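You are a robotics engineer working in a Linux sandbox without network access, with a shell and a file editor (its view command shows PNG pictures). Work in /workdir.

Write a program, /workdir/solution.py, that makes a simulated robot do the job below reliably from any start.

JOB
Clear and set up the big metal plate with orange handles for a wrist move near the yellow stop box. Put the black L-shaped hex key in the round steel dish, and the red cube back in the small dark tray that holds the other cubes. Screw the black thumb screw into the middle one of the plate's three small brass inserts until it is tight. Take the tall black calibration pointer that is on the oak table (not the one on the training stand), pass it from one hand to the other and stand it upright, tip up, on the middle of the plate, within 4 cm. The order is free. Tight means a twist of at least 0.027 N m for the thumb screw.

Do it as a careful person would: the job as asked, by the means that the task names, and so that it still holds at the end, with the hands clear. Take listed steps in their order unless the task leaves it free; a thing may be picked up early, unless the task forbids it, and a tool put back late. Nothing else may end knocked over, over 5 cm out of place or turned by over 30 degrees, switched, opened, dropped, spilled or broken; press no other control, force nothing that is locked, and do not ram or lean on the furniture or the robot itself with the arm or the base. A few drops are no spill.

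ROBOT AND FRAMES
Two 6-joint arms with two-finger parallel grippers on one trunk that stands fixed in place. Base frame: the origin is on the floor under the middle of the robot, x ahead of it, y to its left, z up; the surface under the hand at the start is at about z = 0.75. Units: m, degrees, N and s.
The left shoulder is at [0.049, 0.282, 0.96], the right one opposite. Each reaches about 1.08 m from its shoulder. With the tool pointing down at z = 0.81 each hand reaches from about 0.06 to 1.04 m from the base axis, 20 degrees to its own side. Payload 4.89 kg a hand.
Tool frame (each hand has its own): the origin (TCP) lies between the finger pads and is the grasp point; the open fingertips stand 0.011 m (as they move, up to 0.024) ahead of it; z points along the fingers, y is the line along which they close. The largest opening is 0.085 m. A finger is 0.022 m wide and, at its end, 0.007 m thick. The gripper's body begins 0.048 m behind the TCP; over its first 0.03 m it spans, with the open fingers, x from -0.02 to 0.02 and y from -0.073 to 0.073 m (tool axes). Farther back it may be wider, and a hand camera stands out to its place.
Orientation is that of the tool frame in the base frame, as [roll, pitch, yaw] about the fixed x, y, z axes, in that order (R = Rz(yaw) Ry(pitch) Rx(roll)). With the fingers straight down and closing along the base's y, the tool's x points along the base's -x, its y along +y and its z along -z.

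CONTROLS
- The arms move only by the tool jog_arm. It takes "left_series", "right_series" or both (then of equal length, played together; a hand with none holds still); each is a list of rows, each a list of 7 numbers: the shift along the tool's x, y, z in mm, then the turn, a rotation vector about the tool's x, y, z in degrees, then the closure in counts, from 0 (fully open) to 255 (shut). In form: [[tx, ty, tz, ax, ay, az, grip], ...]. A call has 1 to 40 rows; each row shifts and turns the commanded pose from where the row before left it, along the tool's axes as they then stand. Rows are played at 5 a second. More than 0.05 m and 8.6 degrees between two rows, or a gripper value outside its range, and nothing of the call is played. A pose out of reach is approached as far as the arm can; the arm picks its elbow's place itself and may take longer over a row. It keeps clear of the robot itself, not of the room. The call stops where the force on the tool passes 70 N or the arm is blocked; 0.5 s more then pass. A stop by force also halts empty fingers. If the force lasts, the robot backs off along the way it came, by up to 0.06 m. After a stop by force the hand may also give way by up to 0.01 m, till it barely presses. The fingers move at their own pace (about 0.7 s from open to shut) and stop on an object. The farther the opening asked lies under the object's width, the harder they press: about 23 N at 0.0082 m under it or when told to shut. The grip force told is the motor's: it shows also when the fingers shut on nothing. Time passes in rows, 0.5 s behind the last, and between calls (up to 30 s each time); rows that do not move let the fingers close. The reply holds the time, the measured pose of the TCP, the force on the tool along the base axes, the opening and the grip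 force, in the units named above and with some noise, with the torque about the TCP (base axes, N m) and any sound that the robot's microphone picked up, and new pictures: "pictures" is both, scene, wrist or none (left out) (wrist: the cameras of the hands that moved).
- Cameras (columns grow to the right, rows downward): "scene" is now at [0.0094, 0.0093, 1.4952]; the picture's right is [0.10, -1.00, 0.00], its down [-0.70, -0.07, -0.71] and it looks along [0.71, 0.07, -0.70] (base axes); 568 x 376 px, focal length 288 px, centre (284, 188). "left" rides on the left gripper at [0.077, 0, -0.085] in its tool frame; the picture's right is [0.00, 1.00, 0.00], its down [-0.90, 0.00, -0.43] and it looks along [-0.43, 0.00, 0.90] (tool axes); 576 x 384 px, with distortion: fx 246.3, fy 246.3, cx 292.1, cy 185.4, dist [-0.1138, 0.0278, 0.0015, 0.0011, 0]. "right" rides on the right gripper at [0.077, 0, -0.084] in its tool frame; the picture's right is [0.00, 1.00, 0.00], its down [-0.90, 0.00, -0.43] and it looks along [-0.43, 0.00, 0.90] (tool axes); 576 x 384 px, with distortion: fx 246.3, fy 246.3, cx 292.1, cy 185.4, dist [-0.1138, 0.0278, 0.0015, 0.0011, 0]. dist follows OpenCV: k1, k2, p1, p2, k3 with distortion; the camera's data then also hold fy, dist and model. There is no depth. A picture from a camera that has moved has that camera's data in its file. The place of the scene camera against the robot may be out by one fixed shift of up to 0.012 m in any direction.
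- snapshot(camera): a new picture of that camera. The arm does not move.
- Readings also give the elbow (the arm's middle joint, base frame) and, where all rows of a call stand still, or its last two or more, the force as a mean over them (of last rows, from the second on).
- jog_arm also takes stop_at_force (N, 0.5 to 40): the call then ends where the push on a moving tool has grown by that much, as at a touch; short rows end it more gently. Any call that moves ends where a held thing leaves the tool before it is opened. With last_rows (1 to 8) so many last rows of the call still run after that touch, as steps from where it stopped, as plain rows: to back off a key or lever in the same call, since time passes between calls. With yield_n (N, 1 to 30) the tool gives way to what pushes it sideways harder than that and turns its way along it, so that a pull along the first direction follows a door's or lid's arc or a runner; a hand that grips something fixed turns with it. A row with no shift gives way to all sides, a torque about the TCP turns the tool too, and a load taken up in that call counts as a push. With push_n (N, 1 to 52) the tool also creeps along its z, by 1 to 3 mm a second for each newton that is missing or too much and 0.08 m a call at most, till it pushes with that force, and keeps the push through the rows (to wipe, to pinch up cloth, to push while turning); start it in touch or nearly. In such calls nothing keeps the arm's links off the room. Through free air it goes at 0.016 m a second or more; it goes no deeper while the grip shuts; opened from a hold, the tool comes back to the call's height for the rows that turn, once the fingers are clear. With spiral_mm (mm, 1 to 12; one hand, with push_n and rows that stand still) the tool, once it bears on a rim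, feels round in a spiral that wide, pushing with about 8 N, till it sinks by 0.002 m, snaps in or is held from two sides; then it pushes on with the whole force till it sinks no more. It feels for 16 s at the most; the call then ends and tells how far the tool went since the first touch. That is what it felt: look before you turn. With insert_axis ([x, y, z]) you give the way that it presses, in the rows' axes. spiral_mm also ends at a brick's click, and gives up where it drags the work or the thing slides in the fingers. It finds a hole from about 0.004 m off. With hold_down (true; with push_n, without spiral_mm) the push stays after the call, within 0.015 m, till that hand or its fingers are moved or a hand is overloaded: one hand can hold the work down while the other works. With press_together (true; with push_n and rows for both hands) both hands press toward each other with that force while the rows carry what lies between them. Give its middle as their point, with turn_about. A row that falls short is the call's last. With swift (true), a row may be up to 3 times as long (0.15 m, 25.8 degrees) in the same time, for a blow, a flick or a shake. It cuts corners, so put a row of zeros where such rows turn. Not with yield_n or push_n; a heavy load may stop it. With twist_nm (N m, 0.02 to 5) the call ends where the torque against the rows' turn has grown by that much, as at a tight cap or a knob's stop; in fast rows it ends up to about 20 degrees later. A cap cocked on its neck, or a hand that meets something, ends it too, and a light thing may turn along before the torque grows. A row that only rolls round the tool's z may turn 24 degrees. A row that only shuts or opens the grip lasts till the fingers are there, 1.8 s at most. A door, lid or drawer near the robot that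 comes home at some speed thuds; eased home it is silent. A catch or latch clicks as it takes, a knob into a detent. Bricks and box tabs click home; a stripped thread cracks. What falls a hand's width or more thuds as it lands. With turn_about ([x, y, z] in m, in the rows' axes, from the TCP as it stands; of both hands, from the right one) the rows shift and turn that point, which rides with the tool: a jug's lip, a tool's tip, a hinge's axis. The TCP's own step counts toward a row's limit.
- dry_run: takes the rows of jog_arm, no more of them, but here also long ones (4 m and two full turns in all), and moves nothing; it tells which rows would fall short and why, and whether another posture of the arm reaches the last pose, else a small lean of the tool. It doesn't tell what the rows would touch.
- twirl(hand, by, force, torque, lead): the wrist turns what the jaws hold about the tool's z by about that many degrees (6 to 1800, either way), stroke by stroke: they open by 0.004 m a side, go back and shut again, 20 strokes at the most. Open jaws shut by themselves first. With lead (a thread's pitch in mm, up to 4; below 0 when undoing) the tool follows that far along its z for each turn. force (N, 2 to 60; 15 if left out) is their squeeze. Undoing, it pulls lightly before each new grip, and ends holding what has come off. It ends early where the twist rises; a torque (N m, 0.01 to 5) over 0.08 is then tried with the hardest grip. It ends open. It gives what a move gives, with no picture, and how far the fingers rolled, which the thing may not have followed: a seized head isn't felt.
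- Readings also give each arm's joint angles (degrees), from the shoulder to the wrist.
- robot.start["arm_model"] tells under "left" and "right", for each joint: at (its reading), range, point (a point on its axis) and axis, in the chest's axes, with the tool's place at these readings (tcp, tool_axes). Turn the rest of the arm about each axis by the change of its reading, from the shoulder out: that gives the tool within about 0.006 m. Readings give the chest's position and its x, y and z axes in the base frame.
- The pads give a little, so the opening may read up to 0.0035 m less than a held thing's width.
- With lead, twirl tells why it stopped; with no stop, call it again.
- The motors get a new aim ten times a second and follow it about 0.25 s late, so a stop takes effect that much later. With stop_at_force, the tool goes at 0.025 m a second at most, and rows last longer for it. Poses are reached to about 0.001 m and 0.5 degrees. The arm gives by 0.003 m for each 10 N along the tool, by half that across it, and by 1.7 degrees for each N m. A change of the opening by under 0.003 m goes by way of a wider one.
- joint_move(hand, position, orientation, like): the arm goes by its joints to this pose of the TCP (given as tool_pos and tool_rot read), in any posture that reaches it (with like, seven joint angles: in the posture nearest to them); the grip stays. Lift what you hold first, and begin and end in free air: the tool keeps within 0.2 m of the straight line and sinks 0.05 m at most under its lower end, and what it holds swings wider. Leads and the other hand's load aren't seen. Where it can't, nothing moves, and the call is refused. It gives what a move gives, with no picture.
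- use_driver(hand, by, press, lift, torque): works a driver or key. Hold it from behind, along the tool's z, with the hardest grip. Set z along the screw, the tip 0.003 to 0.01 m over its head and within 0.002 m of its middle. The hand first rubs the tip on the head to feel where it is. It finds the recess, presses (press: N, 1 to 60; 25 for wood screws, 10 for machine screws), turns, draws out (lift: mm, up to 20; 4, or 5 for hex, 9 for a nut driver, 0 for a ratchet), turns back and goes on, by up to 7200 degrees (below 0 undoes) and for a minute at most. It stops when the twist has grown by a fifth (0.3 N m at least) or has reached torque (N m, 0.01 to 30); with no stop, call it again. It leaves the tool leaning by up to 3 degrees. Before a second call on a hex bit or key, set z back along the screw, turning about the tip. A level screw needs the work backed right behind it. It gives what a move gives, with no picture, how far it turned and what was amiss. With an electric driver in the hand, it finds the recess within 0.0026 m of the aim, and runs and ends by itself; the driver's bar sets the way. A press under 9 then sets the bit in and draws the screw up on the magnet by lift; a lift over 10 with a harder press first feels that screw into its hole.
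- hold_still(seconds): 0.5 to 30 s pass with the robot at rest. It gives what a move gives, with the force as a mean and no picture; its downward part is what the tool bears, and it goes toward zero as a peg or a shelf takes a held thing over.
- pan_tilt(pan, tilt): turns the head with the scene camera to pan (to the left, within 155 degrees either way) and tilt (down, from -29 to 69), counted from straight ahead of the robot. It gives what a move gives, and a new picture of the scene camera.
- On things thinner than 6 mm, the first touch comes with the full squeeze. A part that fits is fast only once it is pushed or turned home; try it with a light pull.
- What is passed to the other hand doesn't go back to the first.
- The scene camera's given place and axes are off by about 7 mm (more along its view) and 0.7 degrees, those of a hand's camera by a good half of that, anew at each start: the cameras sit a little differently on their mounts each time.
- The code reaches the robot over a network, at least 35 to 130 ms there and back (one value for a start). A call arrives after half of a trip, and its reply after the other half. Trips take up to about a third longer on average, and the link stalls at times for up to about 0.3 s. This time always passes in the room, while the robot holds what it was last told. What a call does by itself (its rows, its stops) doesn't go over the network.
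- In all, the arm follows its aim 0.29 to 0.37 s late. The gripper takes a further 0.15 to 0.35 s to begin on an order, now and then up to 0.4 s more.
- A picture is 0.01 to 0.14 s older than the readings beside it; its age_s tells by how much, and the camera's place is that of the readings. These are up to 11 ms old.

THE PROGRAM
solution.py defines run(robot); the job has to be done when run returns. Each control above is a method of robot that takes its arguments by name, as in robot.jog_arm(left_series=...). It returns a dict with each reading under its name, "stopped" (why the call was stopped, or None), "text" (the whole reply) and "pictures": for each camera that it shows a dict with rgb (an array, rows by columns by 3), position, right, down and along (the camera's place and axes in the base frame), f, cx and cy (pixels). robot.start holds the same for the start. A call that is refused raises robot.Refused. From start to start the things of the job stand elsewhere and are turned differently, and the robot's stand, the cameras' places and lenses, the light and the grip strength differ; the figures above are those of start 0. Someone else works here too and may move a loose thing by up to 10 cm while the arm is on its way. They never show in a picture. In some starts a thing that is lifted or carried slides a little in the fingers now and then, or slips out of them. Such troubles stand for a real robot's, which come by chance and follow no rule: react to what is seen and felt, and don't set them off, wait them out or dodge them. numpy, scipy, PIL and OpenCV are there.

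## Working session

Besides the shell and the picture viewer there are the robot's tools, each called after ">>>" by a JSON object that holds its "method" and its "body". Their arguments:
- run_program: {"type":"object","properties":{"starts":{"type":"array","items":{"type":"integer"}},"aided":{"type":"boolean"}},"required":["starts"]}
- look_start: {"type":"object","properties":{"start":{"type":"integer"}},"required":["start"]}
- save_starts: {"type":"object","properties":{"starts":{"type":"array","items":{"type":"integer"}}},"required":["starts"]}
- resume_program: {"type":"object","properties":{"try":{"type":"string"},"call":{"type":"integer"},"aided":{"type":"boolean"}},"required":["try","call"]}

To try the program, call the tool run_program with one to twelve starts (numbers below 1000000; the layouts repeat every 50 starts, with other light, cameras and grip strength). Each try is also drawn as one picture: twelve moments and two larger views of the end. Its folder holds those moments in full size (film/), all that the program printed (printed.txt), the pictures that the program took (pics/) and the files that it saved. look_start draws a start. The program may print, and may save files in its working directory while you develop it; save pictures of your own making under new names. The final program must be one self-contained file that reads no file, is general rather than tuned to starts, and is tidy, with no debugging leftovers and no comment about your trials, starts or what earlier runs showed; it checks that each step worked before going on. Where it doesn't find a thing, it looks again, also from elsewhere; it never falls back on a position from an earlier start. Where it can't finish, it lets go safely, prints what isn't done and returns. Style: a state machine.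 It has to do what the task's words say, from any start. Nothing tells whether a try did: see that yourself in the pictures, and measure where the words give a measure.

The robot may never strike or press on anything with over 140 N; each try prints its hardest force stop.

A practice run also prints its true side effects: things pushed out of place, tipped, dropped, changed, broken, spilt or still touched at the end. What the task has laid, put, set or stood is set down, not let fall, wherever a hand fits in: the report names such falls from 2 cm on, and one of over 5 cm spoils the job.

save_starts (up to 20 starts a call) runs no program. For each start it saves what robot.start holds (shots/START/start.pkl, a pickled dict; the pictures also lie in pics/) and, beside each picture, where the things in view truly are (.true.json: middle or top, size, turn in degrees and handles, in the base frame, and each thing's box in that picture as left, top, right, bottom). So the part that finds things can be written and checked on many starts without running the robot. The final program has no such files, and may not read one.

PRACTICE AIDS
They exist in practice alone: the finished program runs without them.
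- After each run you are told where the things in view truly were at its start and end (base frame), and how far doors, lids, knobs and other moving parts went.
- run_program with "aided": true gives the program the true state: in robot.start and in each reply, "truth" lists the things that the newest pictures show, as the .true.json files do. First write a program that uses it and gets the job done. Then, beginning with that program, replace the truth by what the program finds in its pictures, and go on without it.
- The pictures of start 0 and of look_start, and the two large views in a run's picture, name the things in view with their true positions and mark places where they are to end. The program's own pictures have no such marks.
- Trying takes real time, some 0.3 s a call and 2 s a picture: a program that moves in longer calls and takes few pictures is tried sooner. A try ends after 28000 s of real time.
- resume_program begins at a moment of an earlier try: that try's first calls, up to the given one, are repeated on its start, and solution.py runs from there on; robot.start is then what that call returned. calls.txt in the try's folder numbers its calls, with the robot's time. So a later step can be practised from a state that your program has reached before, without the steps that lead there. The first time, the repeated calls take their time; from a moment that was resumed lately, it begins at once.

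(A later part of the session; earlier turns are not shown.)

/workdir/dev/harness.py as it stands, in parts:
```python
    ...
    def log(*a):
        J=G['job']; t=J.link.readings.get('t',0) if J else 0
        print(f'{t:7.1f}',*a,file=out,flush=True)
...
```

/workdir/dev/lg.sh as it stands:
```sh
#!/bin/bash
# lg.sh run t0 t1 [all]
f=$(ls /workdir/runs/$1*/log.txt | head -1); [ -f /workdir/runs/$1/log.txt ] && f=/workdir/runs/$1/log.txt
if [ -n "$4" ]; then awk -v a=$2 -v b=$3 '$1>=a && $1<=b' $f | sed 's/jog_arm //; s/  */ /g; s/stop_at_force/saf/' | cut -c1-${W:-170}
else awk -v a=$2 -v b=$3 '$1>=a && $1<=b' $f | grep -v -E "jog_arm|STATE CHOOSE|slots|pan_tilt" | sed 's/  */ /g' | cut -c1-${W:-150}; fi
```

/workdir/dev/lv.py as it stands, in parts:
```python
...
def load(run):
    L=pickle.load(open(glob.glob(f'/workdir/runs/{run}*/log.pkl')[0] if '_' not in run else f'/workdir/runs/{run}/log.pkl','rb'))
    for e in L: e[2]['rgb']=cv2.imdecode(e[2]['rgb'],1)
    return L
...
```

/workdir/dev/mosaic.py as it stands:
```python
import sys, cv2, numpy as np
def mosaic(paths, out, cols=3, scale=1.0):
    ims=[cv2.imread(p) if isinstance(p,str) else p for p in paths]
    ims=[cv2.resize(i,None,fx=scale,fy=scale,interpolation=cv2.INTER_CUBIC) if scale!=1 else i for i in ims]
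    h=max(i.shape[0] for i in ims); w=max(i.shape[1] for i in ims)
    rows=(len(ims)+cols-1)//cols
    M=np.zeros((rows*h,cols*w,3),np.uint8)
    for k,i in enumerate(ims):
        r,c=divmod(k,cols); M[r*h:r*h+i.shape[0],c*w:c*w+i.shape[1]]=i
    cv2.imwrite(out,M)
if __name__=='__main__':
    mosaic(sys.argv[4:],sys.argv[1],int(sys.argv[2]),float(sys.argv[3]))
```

>>> {"method": "run_program", "body": {"starts": [159,161,164,165,166,167], "aided": true}}

```text
start 159: the program ran to its end; ended at 596 s after 299 calls; force stops 0; side effects: parts dish was pushed out of place; picture: runs/024_start159/film.png
truly, at the start (base frame, m): hex key middle [0.87, -0.13, 0.784], turned -90.0 degrees; parts dish top [0.491, -0.212, 0.764], turned 119.0 degrees; red practice cube middle [0.85, 0.04, 0.797], turned -90.0 degrees; cube tray top [0.562, 0.235, 0.752], turned -90.0 degrees; calibration pointer middle [0.295, -0.125, 0.818], turned 21.0 degrees; fixture plate middle [0.907, 0.04, 0.785], turned -90.0 degrees; steel parts dish middle [0.491, -0.212, 0.771], turned 119.0 degrees; yellow box stop release knob middle [0.735, 0.247, 0.874], turned to -0.0 degrees (shut 0.0, open 40.0); blue practice cube middle [0.543, 0.235, 0.768], turned -90.0 degrees; green practice cube middle [0.543, 0.197, 0.768], turned -88.0 degrees; black practice cube middle [0.581, 0.235, 0.768], turned -89.0 degrees; yellow practice cube middle [0.581, 0.273, 0.768], turned -91.0 degrees; cube tray middle [0.562, 0.235, 0.758], turned -90.0 degrees; yellow stop box middle [0.735, 0.254, 0.823], turned -90.0 degrees; thumb screw middle [0.45, 0.07, 0.764], turned -90.0 degrees
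truly, at the end (base frame, m): hex key middle [0.443, -0.176, 0.766], turned -177.0 degrees; parts dish top [0.444, -0.18, 0.764], turned 152.0 degrees; red practice cube middle [0.85, 0.04, 0.797], turned -90.0 degrees; cube tray top [0.562, 0.235, 0.752], turned -90.0 degrees; middle threaded brass insert middle [0.729, -0.023, 0.778], turned -90.0 degrees; calibration pointer middle [0.295, -0.125, 0.818], turned 21.0 degrees; fixture plate middle [0.907, 0.04, 0.785], turned -90.0 degrees; turntable power switch middle [0.352, -0.8, 0.823], turned to 0.0 degrees (shut 0.0, open 60.0); turntable mode switch middle [0.352, -0.855, 0.823], turned to 0.0 degrees (shut 0.0, open 60.0)
truly, parts that move: yellow box stop release knob turns from 0 (shut) to 40 (open) degrees: -0 at the start, -0 to -0 on the way, -0 at the end; yellow box stop button slides from 0 (shut) to 5 (open) mm: -0 at the start, -0 to -0 on the way, -0 at the end; mouse wheel turns from 0 (shut) to 360 (open) degrees: -0 at the start, -0 to -0 on the way, -0 at the end; laptop lid turns from 0 (shut) to 113 (open) degrees: 113.1 at the start, 113.1 to 113.1 on the way, 113.1 at the end; laptop power key slides from 0 (shut) to 1 (open) mm: -0 at the start, -0 to -0 on the way, -0 at the end; laptop enter key slides from 0 (shut) to 1 (open) mm: -0 at the start, -0 to -0 on the way, -0 at the end; turntable power switch turns from 0 (shut) to 60 (open) degrees: 0 at the start, 0 to 0 on the way, 0 at the end; turntable mode switch turns from 0 (shut) to 60 (open) degrees: 0 at the start, 0 to 0 on the way, 0 at the end
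PLACE: the hex key slipped out of the right hand
PLACE: the dish is no longer where it was
PLACE: the hex key slipped out of the right hand
PICK: the hex key is no longer where it was
PLACE: the hex key slipped out of the right hand
PLACE: the hex key slipped out of the right hand
All done.

start 161: the program ran to its end; ended at 441 s after 207 calls; force stops 0; side effects: none; picture: runs/024_start161/film.png
truly, at the start (base frame, m): hex key middle [0.82, -0.13, 0.784], turned -90.0 degrees; parts dish top [0.412, -0.461, 0.764], turned 109.0 degrees; red practice cube middle [0.8, 0.04, 0.797], turned -90.0 degrees; cube tray top [0.512, 0.235, 0.752], turned -90.0 degrees; calibration pointer middle [0.468, -0.028, 0.818], turned -18.0 degrees; fixture plate middle [0.857, 0.04, 0.785], turned -90.0 degrees; yellow box stop release knob middle [0.685, 0.247, 0.874], turned to -0.0 degrees (shut 0.0, open 40.0); yellow stop box middle [0.685, 0.254, 0.823], turned -90.0 degrees; black practice cube middle [0.531, 0.235, 0.768], turned -89.0 degrees; yellow practice cube middle [0.531, 0.273, 0.768], turned -91.0 degrees; green practice cube middle [0.493, 0.197, 0.768], turned -88.0 degrees; blue practice cube middle [0.493, 0.235, 0.768], turned -90.0 degrees; cube tray middle [0.512, 0.235, 0.758], turned -90.0 degrees; thumb screw middle [0.4, 0.07, 0.764], turned -90.0 degrees
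truly, at the end (base frame, m): hex key middle [0.41, -0.462, 0.766], turned -100.0 degrees; parts dish top [0.412, -0.461, 0.764], turned 109.0 degrees; red practice cube middle [0.8, 0.04, 0.797], turned -90.0 degrees; cube tray top [0.512, 0.235, 0.752], turned -90.0 degrees; middle threaded brass insert middle [0.679, -0.023, 0.778], turned -90.0 degrees; calibration pointer middle [0.468, -0.028, 0.818], turned -18.0 degrees; fixture plate middle [0.857, 0.04, 0.785], turned -90.0 degrees; steel parts dish middle [0.412, -0.461, 0.771], turned 109.0 degrees; turntable power switch middle [0.302, -0.8, 0.823], turned to 0.0 degrees (shut 0.0, open 60.0); turntable mode switch middle [0.302, -0.855, 0.823], turned to 0.0 degrees (shut 0.0, open 60.0); yellow practice cube middle [0.531, 0.273, 0.768], turned -91.0 degrees
truly, parts that move: yellow box stop release knob turns from 0 (shut) to 40 (open) degrees: -0 at the start, -0 to -0 on the way, -0 at the end; turntable power switch turns from 0 (shut) to 60 (open) degrees: 0 at the start, 0 to 0 on the way, 0 at the end; turntable mode switch turns from 0 (shut) to 60 (open) degrees: 0 at the start, 0 to 0 on the way, 0 at the end; yellow box stop button slides from 0 (shut) to 5 (open) mm: -0 at the start, -0 to -0 on the way, -0 at the end; turntable disc turns from 0 (shut) to 360 (open) degrees: 0 at the start, 0 to 0 on the way, 0 at the end; mouse wheel turns from 0 (shut) to 360 (open) degrees: -0 at the start, -0 to -0 on the way, -0 at the end; laptop lid turns from 0 (shut) to 113 (open) degrees: 113.1 at the start, 113.1 to 113.1 on the way, 113.1 at the end
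PLACE: the hex key slipped out of the right hand
PLACE: the hex key slipped out of the right hand
PLACE: the hex key slipped out of the right hand
PLACE: the hex key slipped out of the right hand
All done.

start 164: the program ran to its end; ended at 832 s after 361 calls; force stops 0; side effects: hex key was dropped, not set down; hex key was let fall 7 cm into its place; picture: runs/024_start164/film.png
truly, at the start (base frame, m): hex key middle [0.87, -0.08, 0.784], turned -90.0 degrees; parts dish top [0.37, -0.184, 0.764], turned -38.0 degrees; red practice cube middle [0.85, 0.09, 0.797], turned -90.0 degrees; cube tray top [0.562, 0.285, 0.752], turned -90.0 degrees; calibration pointer middle [0.372, 0.085, 0.818], turned 55.0 degrees; fixture plate middle [0.907, 0.09, 0.785], turned -90.0 degrees; yellow box stop release knob middle [0.735, 0.297, 0.874], turned to -0.0 degrees (shut 0.0, open 40.0); yellow stop box middle [0.735, 0.304, 0.823], turned -90.0 degrees; yellow practice cube middle [0.581, 0.323, 0.768], turned -91.0 degrees; black practice cube middle [0.581, 0.285, 0.768], turned -89.0 degrees; steel parts dish middle [0.37, -0.184, 0.771], turned -38.0 degrees; blue practice cube middle [0.543, 0.285, 0.768], turned -90.0 degrees; cube tray middle [0.562, 0.285, 0.758], turned -90.0 degrees; green practice cube middle [0.543, 0.247, 0.768], turned -88.0 degrees; thumb screw middle [0.45, 0.12, 0.764], turned -90.0 degrees
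truly, at the end (base frame, m): hex key middle [0.668, -0.276, 0.752], turned -51.0 degrees; parts dish top [0.37, -0.184, 0.764], turned -38.0 degrees; red practice cube middle [0.85, 0.09, 0.797], turned -90.0 degrees; cube tray top [0.562, 0.285, 0.752], turned -90.0 degrees; middle threaded brass insert middle [0.729, 0.027, 0.778], turned -90.0 degrees; calibration pointer middle [0.372, 0.085, 0.818], turned 55.0 degrees; fixture plate middle [0.907, 0.09, 0.785], turned -90.0 degrees; turntable power switch middle [0.352, -0.75, 0.823], turned to 0.0 degrees (shut 0.0, open 60.0); turntable mode switch middle [0.352, -0.805, 0.823], turned to 0.0 degrees (shut 0.0, open 60.0); yellow practice cube middle [0.581, 0.323, 0.768], turned -91.0 degrees; turntable speed switch middle [0.352, -0.86, 0.823], turned to 0.0 degrees (shut 0.0, open 60.0); blue practice cube middle [0.543, 0.285, 0.768], turned -90.0 degrees
truly, parts that move: yellow box stop release knob turns from 0 (shut) to 40 (open) degrees: -0 at the start, -0 to -0 on the way, -0 at the end; turntable mode switch turns from 0 (shut) to 60 (open) degrees: 0 at the start, 0 to 0 on the way, 0 at the end; yellow box stop button slides from 0 (shut) to 5 (open) mm: -0 at the start, -0 to -0 on the way, -0 at the end; laptop lid turns from 0 (shut) to 113 (open) degrees: 113.1 at the start, 113.1 to 113.1 on the way, 113.1 at the end; laptop space key slides from 0 (shut) to 1 (open) mm: -0 at the start, -0 to -0 on the way, -0 at the end; mouse wheel turns from 0 (shut) to 360 (open) degrees: -0 at the start, -0 to -0 on the way, -0 at the end; laptop enter key slides from 0 (shut) to 1 (open) mm: -0 at the start, -0 to -0 on the way, -0 at the end; laptop power key slides from 0 (shut) to 1 (open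) mm: -0 at the start, -0 to -0 on the way, -0 at the end
PLACE: the hex key slipped out of the right hand
PICK: the right hand missed the hex key
SET_ASIDE: the hex key slipped out of the right hand
FIND: the hex key is nowhere to be seen
FIND: the hex key is nowhere to be seen
Not done: hex key.

start 165: the program ran to its end; ended at 498 s after 221 calls; force stops 0; side effects: none; picture: runs/024_start165/film.png
truly, at the start (base frame, m): hex key middle [0.87, -0.18, 0.784], turned -90.0 degrees; parts dish top [0.342, -0.33, 0.764], turned 152.0 degrees; red practice cube middle [0.85, -0.01, 0.797], turned -90.0 degrees; cube tray top [0.562, 0.185, 0.752], turned -90.0 degrees; middle threaded brass insert middle [0.729, -0.073, 0.778], turned -90.0 degrees; calibration pointer middle [0.351, -0.157, 0.818], turned 119.0 degrees; fixture plate middle [0.907, -0.01, 0.785], turned -90.0 degrees; yellow box stop release knob middle [0.735, 0.197, 0.874], turned to -0.0 degrees (shut 0.0, open 40.0); yellow stop box middle [0.735, 0.204, 0.823], turned -90.0 degrees; black practice cube middle [0.581, 0.185, 0.768], turned -89.0 degrees; green practice cube middle [0.543, 0.147, 0.768], turned -88.0 degrees; blue practice cube middle [0.543, 0.185, 0.768], turned -90.0 degrees; yellow practice cube middle [0.581, 0.223, 0.768], turned -91.0 degrees; cube tray middle [0.562, 0.185, 0.758], turned -90.0 degrees; thumb screw middle [0.45, 0.02, 0.764], turned -90.0 degrees; steel parts dish middle [0.342, -0.33, 0.771], turned 152.0 degrees
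truly, at the end (base frame, m): hex key middle [0.343, -0.33, 0.766], turned -79.0 degrees; parts dish top [0.342, -0.33, 0.764], turned 152.0 degrees; red practice cube middle [0.85, -0.01, 0.797], turned -90.0 degrees; cube tray top [0.562, 0.185, 0.752], turned -90.0 degrees; middle threaded brass insert middle [0.729, -0.073, 0.778], turned -90.0 degrees; calibration pointer middle [0.351, -0.157, 0.818], turned 119.0 degrees; fixture plate middle [0.907, -0.01, 0.785], turned -90.0 degrees; steel parts dish middle [0.342, -0.33, 0.771], turned 152.0 degrees; turntable power switch middle [0.352, -0.85, 0.823], turned to 0.0 degrees (shut 0.0, open 60.0)
truly, parts that move: yellow box stop release knob turns from 0 (shut) to 40 (open) degrees: -0 at the start, -0 to -0 on the way, -0 at the end; turntable power switch turns from 0 (shut) to 60 (open) degrees: 0 at the start, 0 to 0 on the way, 0 at the end; yellow box stop button slides from 0 (shut) to 5 (open) mm: -0 at the start, -0 to -0 on the way, -0 at the end; mouse wheel turns from 0 (shut) to 360 (open) degrees: -0 at the start, -0 to -0 on the way, -0 at the end; laptop power key slides from 0 (shut) to 1 (open) mm: -0 at the start, -0 to -0 on the way, -0 at the end; laptop enter key slides from 0 (shut) to 1 (open) mm: -0 at the start, -0 to -0 on the way, -0 at the end
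PLACE: the hex key slipped out of the right hand
PLACE: the hex key slipped out of the right hand
PLACE: the hex key slipped out of the right hand
PLACE: the hex key slipped out of the right hand
All done.

start 166: the program ran to its end; ended at 693 s after 295 calls; force stops 0; side effects: none; picture: runs/024_start166/film.png
truly, at the start (base frame, m): hex key middle [0.92, -0.18, 0.784], turned -90.0 degrees; parts dish top [0.522, -0.473, 0.764], turned 12.0 degrees; red practice cube middle [0.9, -0.01, 0.797], turned -90.0 degrees; cube tray top [0.612, 0.185, 0.752], turned -90.0 degrees; calibration pointer middle [0.404, -0.011, 0.818], turned -129.0 degrees; fixture plate middle [0.957, -0.01, 0.785], turned -90.0 degrees; yellow box stop release knob middle [0.785, 0.196, 0.874], turned to -0.0 degrees (shut 0.0, open 40.0); steel parts dish middle [0.522, -0.473, 0.771], turned 12.0 degrees; blue practice cube middle [0.593, 0.185, 0.768], turned -90.0 degrees; green practice cube middle [0.593, 0.147, 0.768], turned -88.0 degrees; black practice cube middle [0.631, 0.185, 0.768], turned -89.0 degrees; yellow practice cube middle [0.631, 0.223, 0.768], turned -91.0 degrees; thumb screw middle [0.5, 0.02, 0.764], turned -90.0 degrees; cube tray middle [0.612, 0.185, 0.758], turned -90.0 degrees; yellow stop box middle [0.785, 0.204, 0.823], turned -90.0 degrees
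truly, at the end (base frame, m): hex key middle [0.725, -0.189, 0.823], turned -109.0 degrees; parts dish top [0.522, -0.473, 0.764], turned 12.0 degrees; red practice cube middle [0.9, -0.01, 0.797], turned -90.0 degrees; cube tray top [0.612, 0.185, 0.752], turned -90.0 degrees; calibration pointer middle [0.404, -0.011, 0.818], turned -129.0 degrees; fixture plate middle [0.957, -0.01, 0.785], turned -90.0 degrees; steel parts dish middle [0.522, -0.473, 0.771], turned 12.0 degrees; turntable power switch middle [0.402, -0.85, 0.823], turned to 0.0 degrees (shut 0.0, open 60.0)
truly, parts that move: yellow box stop release knob turns from 0 (shut) to 40 (open) degrees: -0 at the start, -0 to -0 on the way, -0 at the end; turntable power switch turns from 0 (shut) to 60 (open) degrees: 0 at the start, 0 to 0 on the way, 0 at the end; yellow box stop button slides from 0 (shut) to 5 (open) mm: -0 at the start, -0 to -0 on the way, -0 at the end; mouse wheel turns from 0 (shut) to 360 (open) degrees: -0 at the start, -0 to -0 on the way, -0 at the end; laptop lid turns from 0 (shut) to 113 (open) degrees: 113.1 at the start, 113.1 to 113.1 on the way, 113.1 at the end; laptop space key slides from 0 (shut) to 1 (open) mm: -0 at the start, -0 to -0 on the way, -0 at the end; laptop enter key slides from 0 (shut) to 1 (open) mm: -0 at the start, -0 to -0 on the way, -0 at the end; laptop power key slides from 0 (shut) to 1 (open) mm: -0 at the start, -0 to -0 on the way, -0 at the end
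PLACE: the hex key slipped out of the right hand
PLACE: the hex key slipped out of the right hand
PICK: the hex key slipped out of the right hand
PLACE: the hex key slipped out of the right hand
FIND: the hex key is nowhere to be seen
FIND: the hex key is nowhere to be seen
Not done: hex key.

start 167: the program ran to its end; ended at 688 s after 296 calls; force stops 0; side effects: hex key was dropped, not set down; hex key was let fall 8 cm into its place; picture: runs/024_start167/film.png
truly, at the start (base frame, m): hex key middle [0.87, -0.13, 0.784], turned -90.0 degrees; parts dish top [0.358, -0.059, 0.764], turned -28.0 degrees; red practice cube middle [0.85, 0.04, 0.797], turned -90.0 degrees; cube tray top [0.562, 0.235, 0.752], turned -90.0 degrees; calibration pointer middle [0.432, 0.157, 0.818], turned 78.0 degrees; fixture plate middle [0.907, 0.04, 0.785], turned -90.0 degrees; yellow box stop release knob middle [0.735, 0.247, 0.874], turned to -0.0 degrees (shut 0.0, open 40.0); yellow stop box middle [0.735, 0.254, 0.823], turned -90.0 degrees; yellow practice cube middle [0.581, 0.273, 0.768], turned -91.0 degrees; black practice cube middle [0.581, 0.235, 0.768], turned -89.0 degrees; blue practice cube middle [0.543, 0.235, 0.768], turned -90.0 degrees; green practice cube middle [0.543, 0.197, 0.768], turned -88.0 degrees; cube tray middle [0.562, 0.235, 0.758], turned -90.0 degrees; thumb screw middle [0.45, 0.07, 0.764], turned -90.0 degrees; steel parts dish middle [0.358, -0.059, 0.771], turned -28.0 degrees
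truly, at the end (base frame, m): hex key middle [0.674, -0.324, 0.752], turned -69.0 degrees; parts dish top [0.358, -0.059, 0.764], turned -28.0 degrees; red practice cube middle [0.85, 0.04, 0.797], turned -90.0 degrees; cube tray top [0.562, 0.235, 0.752], turned -90.0 degrees; middle threaded brass insert middle [0.729, -0.023, 0.778], turned -90.0 degrees; calibration pointer middle [0.432, 0.157, 0.818], turned 78.0 degrees; fixture plate middle [0.907, 0.04, 0.785], turned -90.0 degrees; turntable power switch middle [0.352, -0.8, 0.823], turned to 0.0 degrees (shut 0.0, open 60.0); turntable mode switch middle [0.352, -0.855, 0.823], turned to 0.0 degrees (shut 0.0, open 60.0)
truly, parts that move: yellow box stop release knob turns from 0 (shut) to 40 (open) degrees: -0 at the start, -0 to -0 on the way, -0 at the end; turntable power switch turns from 0 (shut) to 60 (open) degrees: 0 at the start, 0 to 0 on the way, 0 at the end; yellow box stop button slides from 0 (shut) to 5 (open) mm: -0 at the start, -0 to -0 on the way, -0 at the end; mouse wheel turns from 0 (shut) to 360 (open) degrees: -0 at the start, -0 to -0 on the way, -0 at the end; laptop lid turns from 0 (shut) to 113 (open) degrees: 113.1 at the start, 113.1 to 113.1 on the way, 113.1 at the end; laptop space key slides from 0 (shut) to 1 (open) mm: -0 at the start, -0 to -0 on the way, -0 at the end; laptop power key slides from 0 (shut) to 1 (open) mm: -0 at the start, -0 to -0 on the way, -0 at the end; laptop enter key slides from 0 (shut) to 1 (open) mm: -0 at the start, -0 to -0 on the way, -0 at the end
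PLACE: the hex key slipped out of the right hand
PLACE: the hex key slipped out of the right hand
PLACE: the hex key slipped out of the right hand
FIND: the hex key is nowhere to be seen
FIND: the hex key is nowhere to be seen
Not done: hex key.
```

```bash
cd /workdir && grep -E "INDUCED|SETBACK|dish|plan |run_in|lower|STATE DRAG" runs/024_start159/log.txt | sed 's/  */ /g' | cut -c1-165 | head -60
```

```text
 76.4 spot dish OK 0.91 at [ 0.483 -0.2176 0.7498] yaw 7 upright err [ -8. -5.6 -21.2] pic#12 cpu 0.1
 93.5 spot dish OK 0.98 at [ 0.4913 -0.2121 0.7498] yaw 1 upright err [ 0.3 -0.1 -21.2] pic#14 cpu 0.0
 126.9 spot dish OK 0.98 at [ 0.4913 -0.2127 0.7498] yaw 5 upright err [ 0.3 -0.7 -21.2] pic#23 cpu 0.0
 131.1 plan ('right', (0, 0, 0), (180, 0, 1), '')
 159.6 INDUCED DROP hex key [ 0.6382 -0.2419 0.8578 104.5533 -0.1 ]
 174.8 SETBACK place the hex key slipped out of the right hand
 178.5 spot dish OK 0.97 at [ 0.4907 -0.212 0.7498] yaw 8 upright err [ -0.3 0. -21.2] pic#28 cpu 0.0
 185.4 plan ('right', (36, 30, 0), (80, 8, 1), 'DRAG')
 201.1 STATE DRAG hex key
 210.6 spot dish OK 0.97 at [ 0.4914 -0.212 0.7498] yaw 3 upright err [ 0.4 -0. -21.2] pic#31 cpu 0.0
 213.6 plan ('right', (0, 0, 0), (0, 0, 1), '')
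 246.7 run_in -> True
 247.6 track dish NO 0.18 at [ 0.4914 -0.212 0.7498] yaw 3 upright err [ 44.4 -36. -41.2] pic#36 cpu 0.0
 247.6 SETBACK place the dish is no longer where it was
 252.4 spot dish OK 0.69 at [ 0.4442 -0.1793 0.7498] yaw 1 upright err [ 0.2 0.7 -21.2] pic#37 cpu 0.0
 255.9 spot dish OK 0.98 at [ 0.4438 -0.1796 0.7498] yaw -1 upright err [ -0.2 0.4 -21.2] pic#38 cpu 0.0
 255.9 INDUCED DROP hex key [ 0.6505 -0.3402 0.8578 -80.2173 -0.1 ]
 269.2 SETBACK place the hex key slipped out of the right hand
 272.9 spot dish OK 0.99 at [ 0.4439 -0.1796 0.7498] yaw 1 upright err [ -0.1 0.4 -21.2] pic#39 cpu 0.0
 280.0 plan ('right', (0, 0, 0), (180, 25, 1), '')
 290.5 SETBACK pick the hex key is no longer where it was
 295.8 spot dish OK 0.97 at [ 0.4439 -0.1792 0.7498] yaw 5 upright err [ -0.1 0.8 -21.2] pic#44 cpu 0.0
 302.2 plan ('right', (0, 0, 0), (180, 12, 1), '')
 324.6 INDUCED DROP hex key [ 0.6472 -0.171 0.8578 51.1455 12.1 ]
 338.0 SETBACK place the hex key slipped out of the right hand
 341.3 spot dish OK 0.97 at [ 0.444 -0.1796 0.7498] yaw 1 upright err [ 0. 0.4 -21.2] pic#50 cpu 0.0
 347.7 plan ('right', (33, 2, 0), (100, 8, 1), 'DRAG')
 363.1 STATE DRAG hex key
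 371.8 spot dish OK 0.98 at [ 0.4441 -0.1792 0.7498] yaw 3 upright err [ 0.1 0.8 -21.2] pic#53 cpu 0.0
 375.3 plan ('right', (0, 0, 0), (180, 25, 1), '')
 397.6 INDUCED DROP hex key [ 0.6452 -0.3162 0.8578 58.1289 24.9001]
 412.5 SETBACK place the hex key slipped out of the right hand
 416.7 spot dish OK 0.98 at [ 0.4436 -0.1794 0.7498] yaw 3 upright err [ -0.4 0.6 -21.2] pic#58 cpu 0.0
 420.5 plan ('right', (33, 2, 0), (100, 8, 1), 'DRAG')
 435.6 STATE DRAG hex key
 444.6 spot dish OK 0.97 at [ 0.4438 -0.1794 0.7498] yaw 4 upright err [ -0.2 0.6 -21.2] pic#60 cpu 0.0
 448.0 plan ('right', (33, 2, 0), (100, 8, 1), 'DRAG')
 462.7 STATE DRAG hex key
 471.9 spot dish OK 0.98 at [ 0.444 -0.1797 0.7498] yaw 4 upright err [ 0. 0.3 -21.2] pic#62 cpu 0.0
 475.3 plan ('right', (16, 0, 0), (180, 25, 1), '')
 517.0 lower -> 9.347043297314173e-05
 525.1 spot dish OK 0.98 at [ 0.444 -0.1794 0.7498] yaw 2 upright err [ -0. 0.6 -21.2] pic#67 cpu 0.0
 528.5 plan ('right', (0, 0, 0), (180, 0, 1), '')
 559.8 run_in -> True
 560.7 track dish OK 0.94 at [ 0.4438 -0.1792 0.7498] yaw 5 upright err [ -0.2 0.8 -21.2] pic#72 cpu 0.0
 568.8 track dish OK 0.94 at [ 0.4441 -0.1793 0.7498] yaw 6 upright err [ 0.1 0.7 -21.2] pic#73 cpu 0.0
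 575.4 lower -> 0.00019999999999997797
 582.8 spot dish OK 0.98 at [ 0.444 -0.1795 0.7498] yaw 4 upright err [ -0. 0.5 -21.2] pic#74 cpu 0.0
 589.3 spot dish OK 0.98 at [ 0.4442 -0.1796 0.7498] yaw 4 upright err [ 0.2 0.4 -21.2] pic#76 cpu 0.0
```

```bash
cd /workdir && for r in 161 164 165 166 167; do echo == $r; grep -E -A7 "STATE DRAG" runs/024_start$r/log.txt | grep -E "saf|stop_at" | sed 's/  */ /g' | cut -c1-150; grep -E "INDUCED|plan |STATE DRAG|SETBACK|spot.? hex key OK" runs/024_start$r/log.txt | sed 's/  */ /g' | grep -B1 -A1 -E "DRAG" | cut -c1-130; done
```

```text
== 161
 242.7 jog_arm r 17 {'stop_at_force': 12} [ 0.4887 -0.26 0.7769 14.7 8. ] w 0.0 F [0.2, 0.5, -1.2] 
 319.1 jog_arm r 17 {'stop_at_force': 12} [ 0.4921 -0.1524 0.7777 20.7136 7.8 ] w 0.0 F [0.3, -1.0, -0.9] 
 226.3 spot hex key OK 0.97 at [ 0.592 -0.2174 0.7523] yaw -125 upright err [-0. -0.4 0.3] pic#33 cpu 0.4
 226.3 plan ('right', (33, 2, 0), (140, 8, 1), 'DRAG')
 238.6 STATE DRAG hex key
 251.9 spot hex key OK 0.94 at [ 0.5603 -0.2263 0.7523] yaw -125 upright err [ 0.3 -0.3 0.3] pic#35 cpu 0.5
--
 302.8 spot hex key OK 0.97 at [ 0.5228 -0.1592 0.7523] yaw -120 flipped err [-0.2 -0.2 0.3] pic#41 cpu 0.3
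 302.8 plan ('right', (-53, 0, 0), (140, 8, 1), 'DRAG')
 314.9 STATE DRAG hex key
 328.8 spot hex key OK 0.98 at [ 0.5167 -0.1604 0.7523] yaw -120 flipped err [-0.3 -0.4 0.3] pic#43 cpu 0.4
== 164
 292.5 jog_arm r 17 {'stop_at_force': 12} [ 0.5715 -0.2885 0.7752 28.1856 8.3 ] w 0.0 F [0.9, -0.1, -0.5] 
 331.4 jog_arm r 17 {'stop_at_force': 12} [ 0.5708 -0.288 0.7759 27. 8.1 ] w 0.0 F [-0.4, 0.0, 0.5] 
 369.4 jog_arm r 16 {'stop_at_force': 12} [ 0.5709 -0.2865 0.7755 26.5418 8.0001] w 0.0 F [-1.3, 0.3, 0.7] 
 406.4 jog_arm r 17 {'stop_at_force': 12} [ 0.5725 -0.2844 0.776 25.9285 8.2 ] w 0.0003 F [-0.6, 0.2, 0.4] 
 272.6 spot3 hex key OK 0.74 at [ 0.6723 -0.2808 0.7522] yaw -52 upright err [0.3 0.2 0.2] pic#45 cpu 2.4
 272.6 plan ('right', (-53, 0, 0), (80, 8, 1), 'DRAG')
 288.3 STATE DRAG hex key
 301.9 spot hex key OK 0.78 at [ 0.6733 -0.281 0.7522] yaw -53 upright err [ 0.3 -0. 0.2] pic#49 cpu 0.5
 308.6 spot3 hex key OK 0.72 at [ 0.6731 -0.2813 0.7522] yaw -53 upright err [ 0.1 -0.3 0.2] pic#49 cpu 2.9
 308.6 plan ('right', (-53, 0, 0), (80, 8, 1), 'DRAG')
 327.3 STATE DRAG hex key
 340.8 spot hex key OK 0.76 at [ 0.6732 -0.2815 0.7522] yaw -54 upright err [ 0.2 -0.5 0.2] pic#53 cpu 0.7
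 347.8 spot3 hex key OK 0.72 at [ 0.6732 -0.2815 0.7522] yaw -54 upright err [ 0.2 -0.5 0.2] pic#53 cpu 2.3
 347.8 plan ('right', (-53, 0, 0), (80, 8, 1), 'DRAG')
 365.5 STATE DRAG hex key
 378.8 spot hex key OK 0.78 at [ 0.6733 -0.2813 0.7522] yaw -54 upright err [ 0.3 -0.3 0.2] pic#57 cpu 0.5
 385.6 spot3 hex key OK 0.74 at [ 0.6734 -0.2813 0.7522] yaw -54 upright err [ 0.4 -0.3 0.2] pic#57 cpu 2.4
 385.6 plan ('right', (-53, 0, 0), (80, 8, 1), 'DRAG')
 402.3 STATE DRAG hex key
 415.8 spot hex key OK 0.94 at [ 0.6638 -0.2853 0.7522] yaw -55 upright err [-0.2 -0.3 0.2] pic#61 cpu 0.5
== 165
 202.2 jog_arm r 16 {'stop_at_force': 12} [ 0.771 -0.1471 0.8096 10.3859 8.1 ] w 0.0 F [0.4, -0.6, 2.0] 
 280.4 jog_arm r 16 {'stop_at_force': 12} [ 0.5416 -0.3985 0.7759 14.3857 8.2 ] w 0.0 F [0.3, 0.1, 1.0] 
 369.5 jog_arm r 17 {'stop_at_force': 12} [ 0.5384 -0.2218 0.7766 18.6418 8.0001] w 0.0 F [0.0, 0.2, -0.5] 
 183.3 spot hex key OK 0.97 at [ 0.8257 -0.1779 0.7843] yaw -90 flipped err [-0.3 0.1 0.3] pic#27 cpu 0.6
 183.3 plan ('right', (-53, 0, 0), (100, 8, 1), 'DRAG')
 198.2 STATE DRAG hex key
 213.1 spot hex key OK 0.94 at [ 0.7671 -0.1885 0.7843] yaw -89 flipped err [0.1 0.5 0.3] pic#29 cpu 0.6
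--
 260.6 spot hex key OK 0.98 at [ 0.6356 -0.3446 0.7523] yaw -106 upright err [-0.4 0.4 0.3] pic#35 cpu 0.4
 260.6 plan ('right', (33, 2, 0), (120, 8, 1), 'DRAG')
 276.4 STATE DRAG hex key
 289.5 spot hex key OK 0.98 at [ 0.6184 -0.35 0.7523] yaw -106 upright err [-0.6 -0. 0.3] pic#37 cpu 0.5
--
 352.5 spot hex key OK 0.97 at [ 0.5907 -0.1975 0.7523] yaw -101 flipped err [-0.3 0.5 0.3] pic#43 cpu 0.5
 352.5 plan ('right', (-10, 0, 0), (120, 8, 1), 'DRAG')
 365.4 STATE DRAG hex key
 378.6 spot hex key OK 0.96 at [ 0.5778 -0.2013 0.7523] yaw -101 flipped err [-0.2 -0.3 0.3] pic#45 cpu 0.4
== 166
 204.8 jog_arm r 17 {'stop_at_force': 12} [ 0.693 -0.0182 0.809 30.9 8. ] w 0.0 F [0.4, 1.1, 2.9] 
 187.8 spot hex key OK 0.97 at [ 0.7693 -0.0265 0.7843] yaw -89 upright err [ 0.3 -0.5 0.3] pic#29 cpu 0.4
 187.8 plan ('right', (-53, 0, 0), (120, 8, 1), 'DRAG')
 200.7 STATE DRAG hex key
 215.8 spot hex key OK 0.94 at [ 0.7248 -0.0548 0.7843] yaw -90 upright err [-0.2 -0.8 0.3] pic#31 cpu 0.5
== 167
 202.5 jog_arm r 16 {'stop_at_force': 12} [ 0.5592 -0.0414 0.7771 4.1141 8.1 ] w 0.0 F [0.2, 0.6, -0.1] 
 341.4 jog_arm r 17 {'stop_at_force': 12} [ 0.5751 -0.301 0.7763 11.2141 8.1 ] w 0.0001 F [0.9, -0.4, -0.1] 
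 182.9 spot hex key OK 0.94 at [ 0.6273 -0.0815 0.7524] yaw -76 flipped err [ 0.3 -0.5 0.4] pic#29 cpu 0.5
 182.9 plan ('right', (-53, 0, 0), (80, 8, 1), 'DRAG')
 198.5 STATE DRAG hex key
 211.3 spot hex key OK 0.97 at [ 0.5824 -0.0839 0.7524] yaw -76 flipped err [0.4 0.1 0.4] pic#31 cpu 0.4
--
 321.3 spot3 hex key OK 0.66 at [ 0.6731 -0.3244 0.7524] yaw -69 upright err [ 0.1 -0.4 0.4] pic#43 cpu 2.5
 321.3 plan ('right', (-53, 0, 0), (80, 8, 1), 'DRAG')
 337.2 STATE DRAG hex key
 351.9 spot hex key OK 0.67 at [ 0.6738 -0.3235 0.7524] yaw -70 upright err [-0.2 0.5 0.4] pic#47 cpu 0.6
```

```bash
cd /workdir && dev/lg.sh 024_start159 210 256 all | cut -c1-140; cd dev && python3 lv.py 024_start159 2 1 32 35 36 37 raw; python3 - <<'EOF'
import pickle
L=pickle.load(open('/workdir/runs/024_start159/log.pkl','rb'))
for i in (35,36,37):
    print(i,[(t['name'],t.get('centre'),t.get('size')) for t in L[i][3]['truth'] if t['name'] in('hex key','steel parts dish')],L[i][3]['right_tool_pos'],L[i][3]['right_force'])
EOF
```

```text
 210.6 r 1 [ 0.5295 -0.1926 0.9615 26.1 0.1 ] w 0.0852 F [-0.2, 0.3, -0.1] pic#31 
 210.6 spot dish OK 0.97 at [ 0.4914 -0.212 0.7498] yaw 3 upright err [ 0.4 -0. -21.2] pic#31 cpu 0.0
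 212.7 r 6 [ 0.6211 -0.2963 0.9416 12.4 0.1 ] w 0.0852 F [-0.1, -0.3, 0.4] 
 213.6 r 1 [ 0.621 -0.2962 0.9416 12.4 0.1 ] w 0.0852 F [-0.7, 0.3, -0.5] pic#32 
 213.6 spot hex key OK 0.96 at [ 0.5511 -0.2885 0.7523] yaw -53 flipped err [0.1 0.5 0.3] pic#32 cpu 0.6
 213.6 STATE PICK hex key
 213.6 plan ('right', (0, 0, 0), (0, 0, 1), '')
 218.1 r 14 [ 0.5667 -0.2856 0.8811 -52.3003 -0.2 ] w 0.0217 F [-0.1, 0.2, 0.5] 
 219.0 r 1 [ 0.5667 -0.2857 0.8813 -52.3003 -0.2 ] w 0.0217 F [0.1, 0.6, 0.6] pic#33 
 219.0 track hex key OK 0.98 at [ 0.5511 -0.2886 0.7523] yaw -53 flipped err [0.1 0.4 0.3] pic#33 cpu 0.0
 220.7 r 4 [ 0.5663 -0.2865 0.818 -52.3003 -0.2 ] w 0.0217 F [0.5, 0.1, 0.2] 
 221.8 r 2 [ 0.5681 -0.2854 0.8192 -52.3003 -0.2 ] w 0.0217 F [0.3, 0.4, 0.4] 
 222.9 r 2 [ 0.5681 -0.2864 0.819 -52.3003 -0.2 ] w 0.0217 F [-0.3, -0.2, 0.5] 
 223.8 r 1 [ 0.568 -0.2863 0.819 -52.3003 -0.2 ] w 0.0217 F [0.8, -0.2, 0.8] pic#34 
 223.8 track hex key OK 0.98 at [ 0.5511 -0.2885 0.7523] yaw -53 flipped err [0.1 0.5 0.3] pic#34 cpu 0.0
 227.0 r 12 {'saf': 3} [ 0.569 -0.2864 0.7794 -52.8003 -0.2 ] w 0.0217 F [0.3, 0.7, 0.0] 
 227.9 r 1 [ 0.5691 -0.2864 0.7795 -52.8003 -0.2 ] w 0.0217 F [1.5, 0.7, -0.4] pic#35 
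 227.9 track hex key OK 0.92 at [ 0.5516 -0.2891 0.7523] yaw -52 flipped err [ 0.6 -0.1 0.3] pic#35 cpu 0.0
 229.6 r 8 {'saf': 3} [ 0.5701 -0.2873 0.774 -52.3 -0.2 ] w 0.0217 F [-0.5, 0.7, 1.2] STOP stopped in row 5 (right hand): the force on the t
 230.7 r 2 [ 0.5702 -0.2863 0.774 -52.3 -0.1 ] w 0.0217 F [-0.3, -1.4, 2.9] 
 232.2 r 1 [ 0.5701 -0.2861 0.7742 -52.3 -0.1 ] w 0.0092 F [-1.4, 0.1, 3.7] 
 233.5 r 1 [ 0.5701 -0.286 0.7742 -52.3 -0. ] w 0.0064 F [-0.4, -0.1, 3.3] 
 239.2 r 1 [ 0.5701 -0.286 0.7742 -52.3 -0. ] w 0.0064 F [-0.7, -0.9, 3.2] 
 240.7 r 4 [ 0.5686 -0.2872 0.7883 -52.3 0.1 ] w 0.006 F [0.3, -0.6, -1.7] 
 241.8 r 2 [ 0.5694 -0.2845 0.8186 -52.4 -0. ] w 0.006 F [0.4, 0.1, -1.6] 
 241.8 STATE PLACE hex key
 246.7 r 20 {'saf': 4} [ 0.5095 -0.2197 0.833 -79.9993 0.2 ] w 0.006 F [0.2, -0.9, -2.0] 
 246.7 run_in -> True
 247.6 r 1 [ 0.5095 -0.2197 0.833 -79.9993 0.2 ] w 0.006 F [0.3, -0.3, -1.2] pic#36 
 247.6 track dish NO 0.18 at [ 0.4914 -0.212 0.7498] yaw 3 upright err [ 44.4 -36. -41.2] pic#36 cpu 0.0
 247.6 SETBACK place the dish is no longer where it was
 247.6 STATE RECOVER hex key
 248.8 r 2 [ 0.5095 -0.2197 0.833 -79.9993 0.2 ] w 0.006 F [0.1, -0.6, -1.2] 
 251.5 r 8 [ 0.5115 -0.253 0.9623 -64.2998 0.1 ] w 0.006 F [-0.4, -0.3, -0.2] 
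 252.4 r 1 [ 0.5115 -0.2529 0.9622 -64.3998 0.1 ] w 0.006 F [1.3, 0.4, 0.2] pic#37 
 252.4 spot dish OK 0.69 at [ 0.4442 -0.1793 0.7498] yaw 1 upright err [ 0.2 0.7 -21.2] pic#37 cpu 0.0
 255.0 r 8 [ 0.4693 -0.2167 0.9599 -58.1 -0.1 ] w 0.006 F [0.2, 0.0, -1.1] 
 255.9 r 1 [ 0.4694 -0.2166 0.9598 -58.0998 -0.1 ] w 0.006 F [1.1, -0.1, 0.4] pic#38 
 255.9 spot dish OK 0.98 at [ 0.4438 -0.1796 0.7498] yaw -1 upright err [ -0.2 0.4 -21.2] pic#38 cpu 0.0
 255.9 STATE PLACE hex key
 255.9 INDUCED DROP hex key [ 0.6505 -0.3402 0.8578 -80.2173 -0.1 ]
35 [('hex key', [0.551, -0.289, 0.752], [0.095, 0.036, 0.005]), ('steel parts dish', [0.491, -0.212, 0.771], [0.15, 0.146, 0.042])] [0.5691, -0.2864, 0.7795] [1.5, 0.7, -0.4]
36 [('hex key', [0.493, -0.213, 0.81], [0.095, 0.036, 0.005]), ('steel parts dish', [0.447, -0.176, 0.791], [0.15, 0.146, 0.042])] [0.5095, -0.2197, 0.833] [0.3, -0.3, -1.2]
37 [('hex key', [0.494, -0.251, 0.939], [0.095, 0.036, 0.005]), ('steel parts dish', [0.444, -0.18, 0.771], [0.15, 0.146, 0.042])] [0.5115, -0.2529, 0.9622] [1.3, 0.4, 0.2]
```

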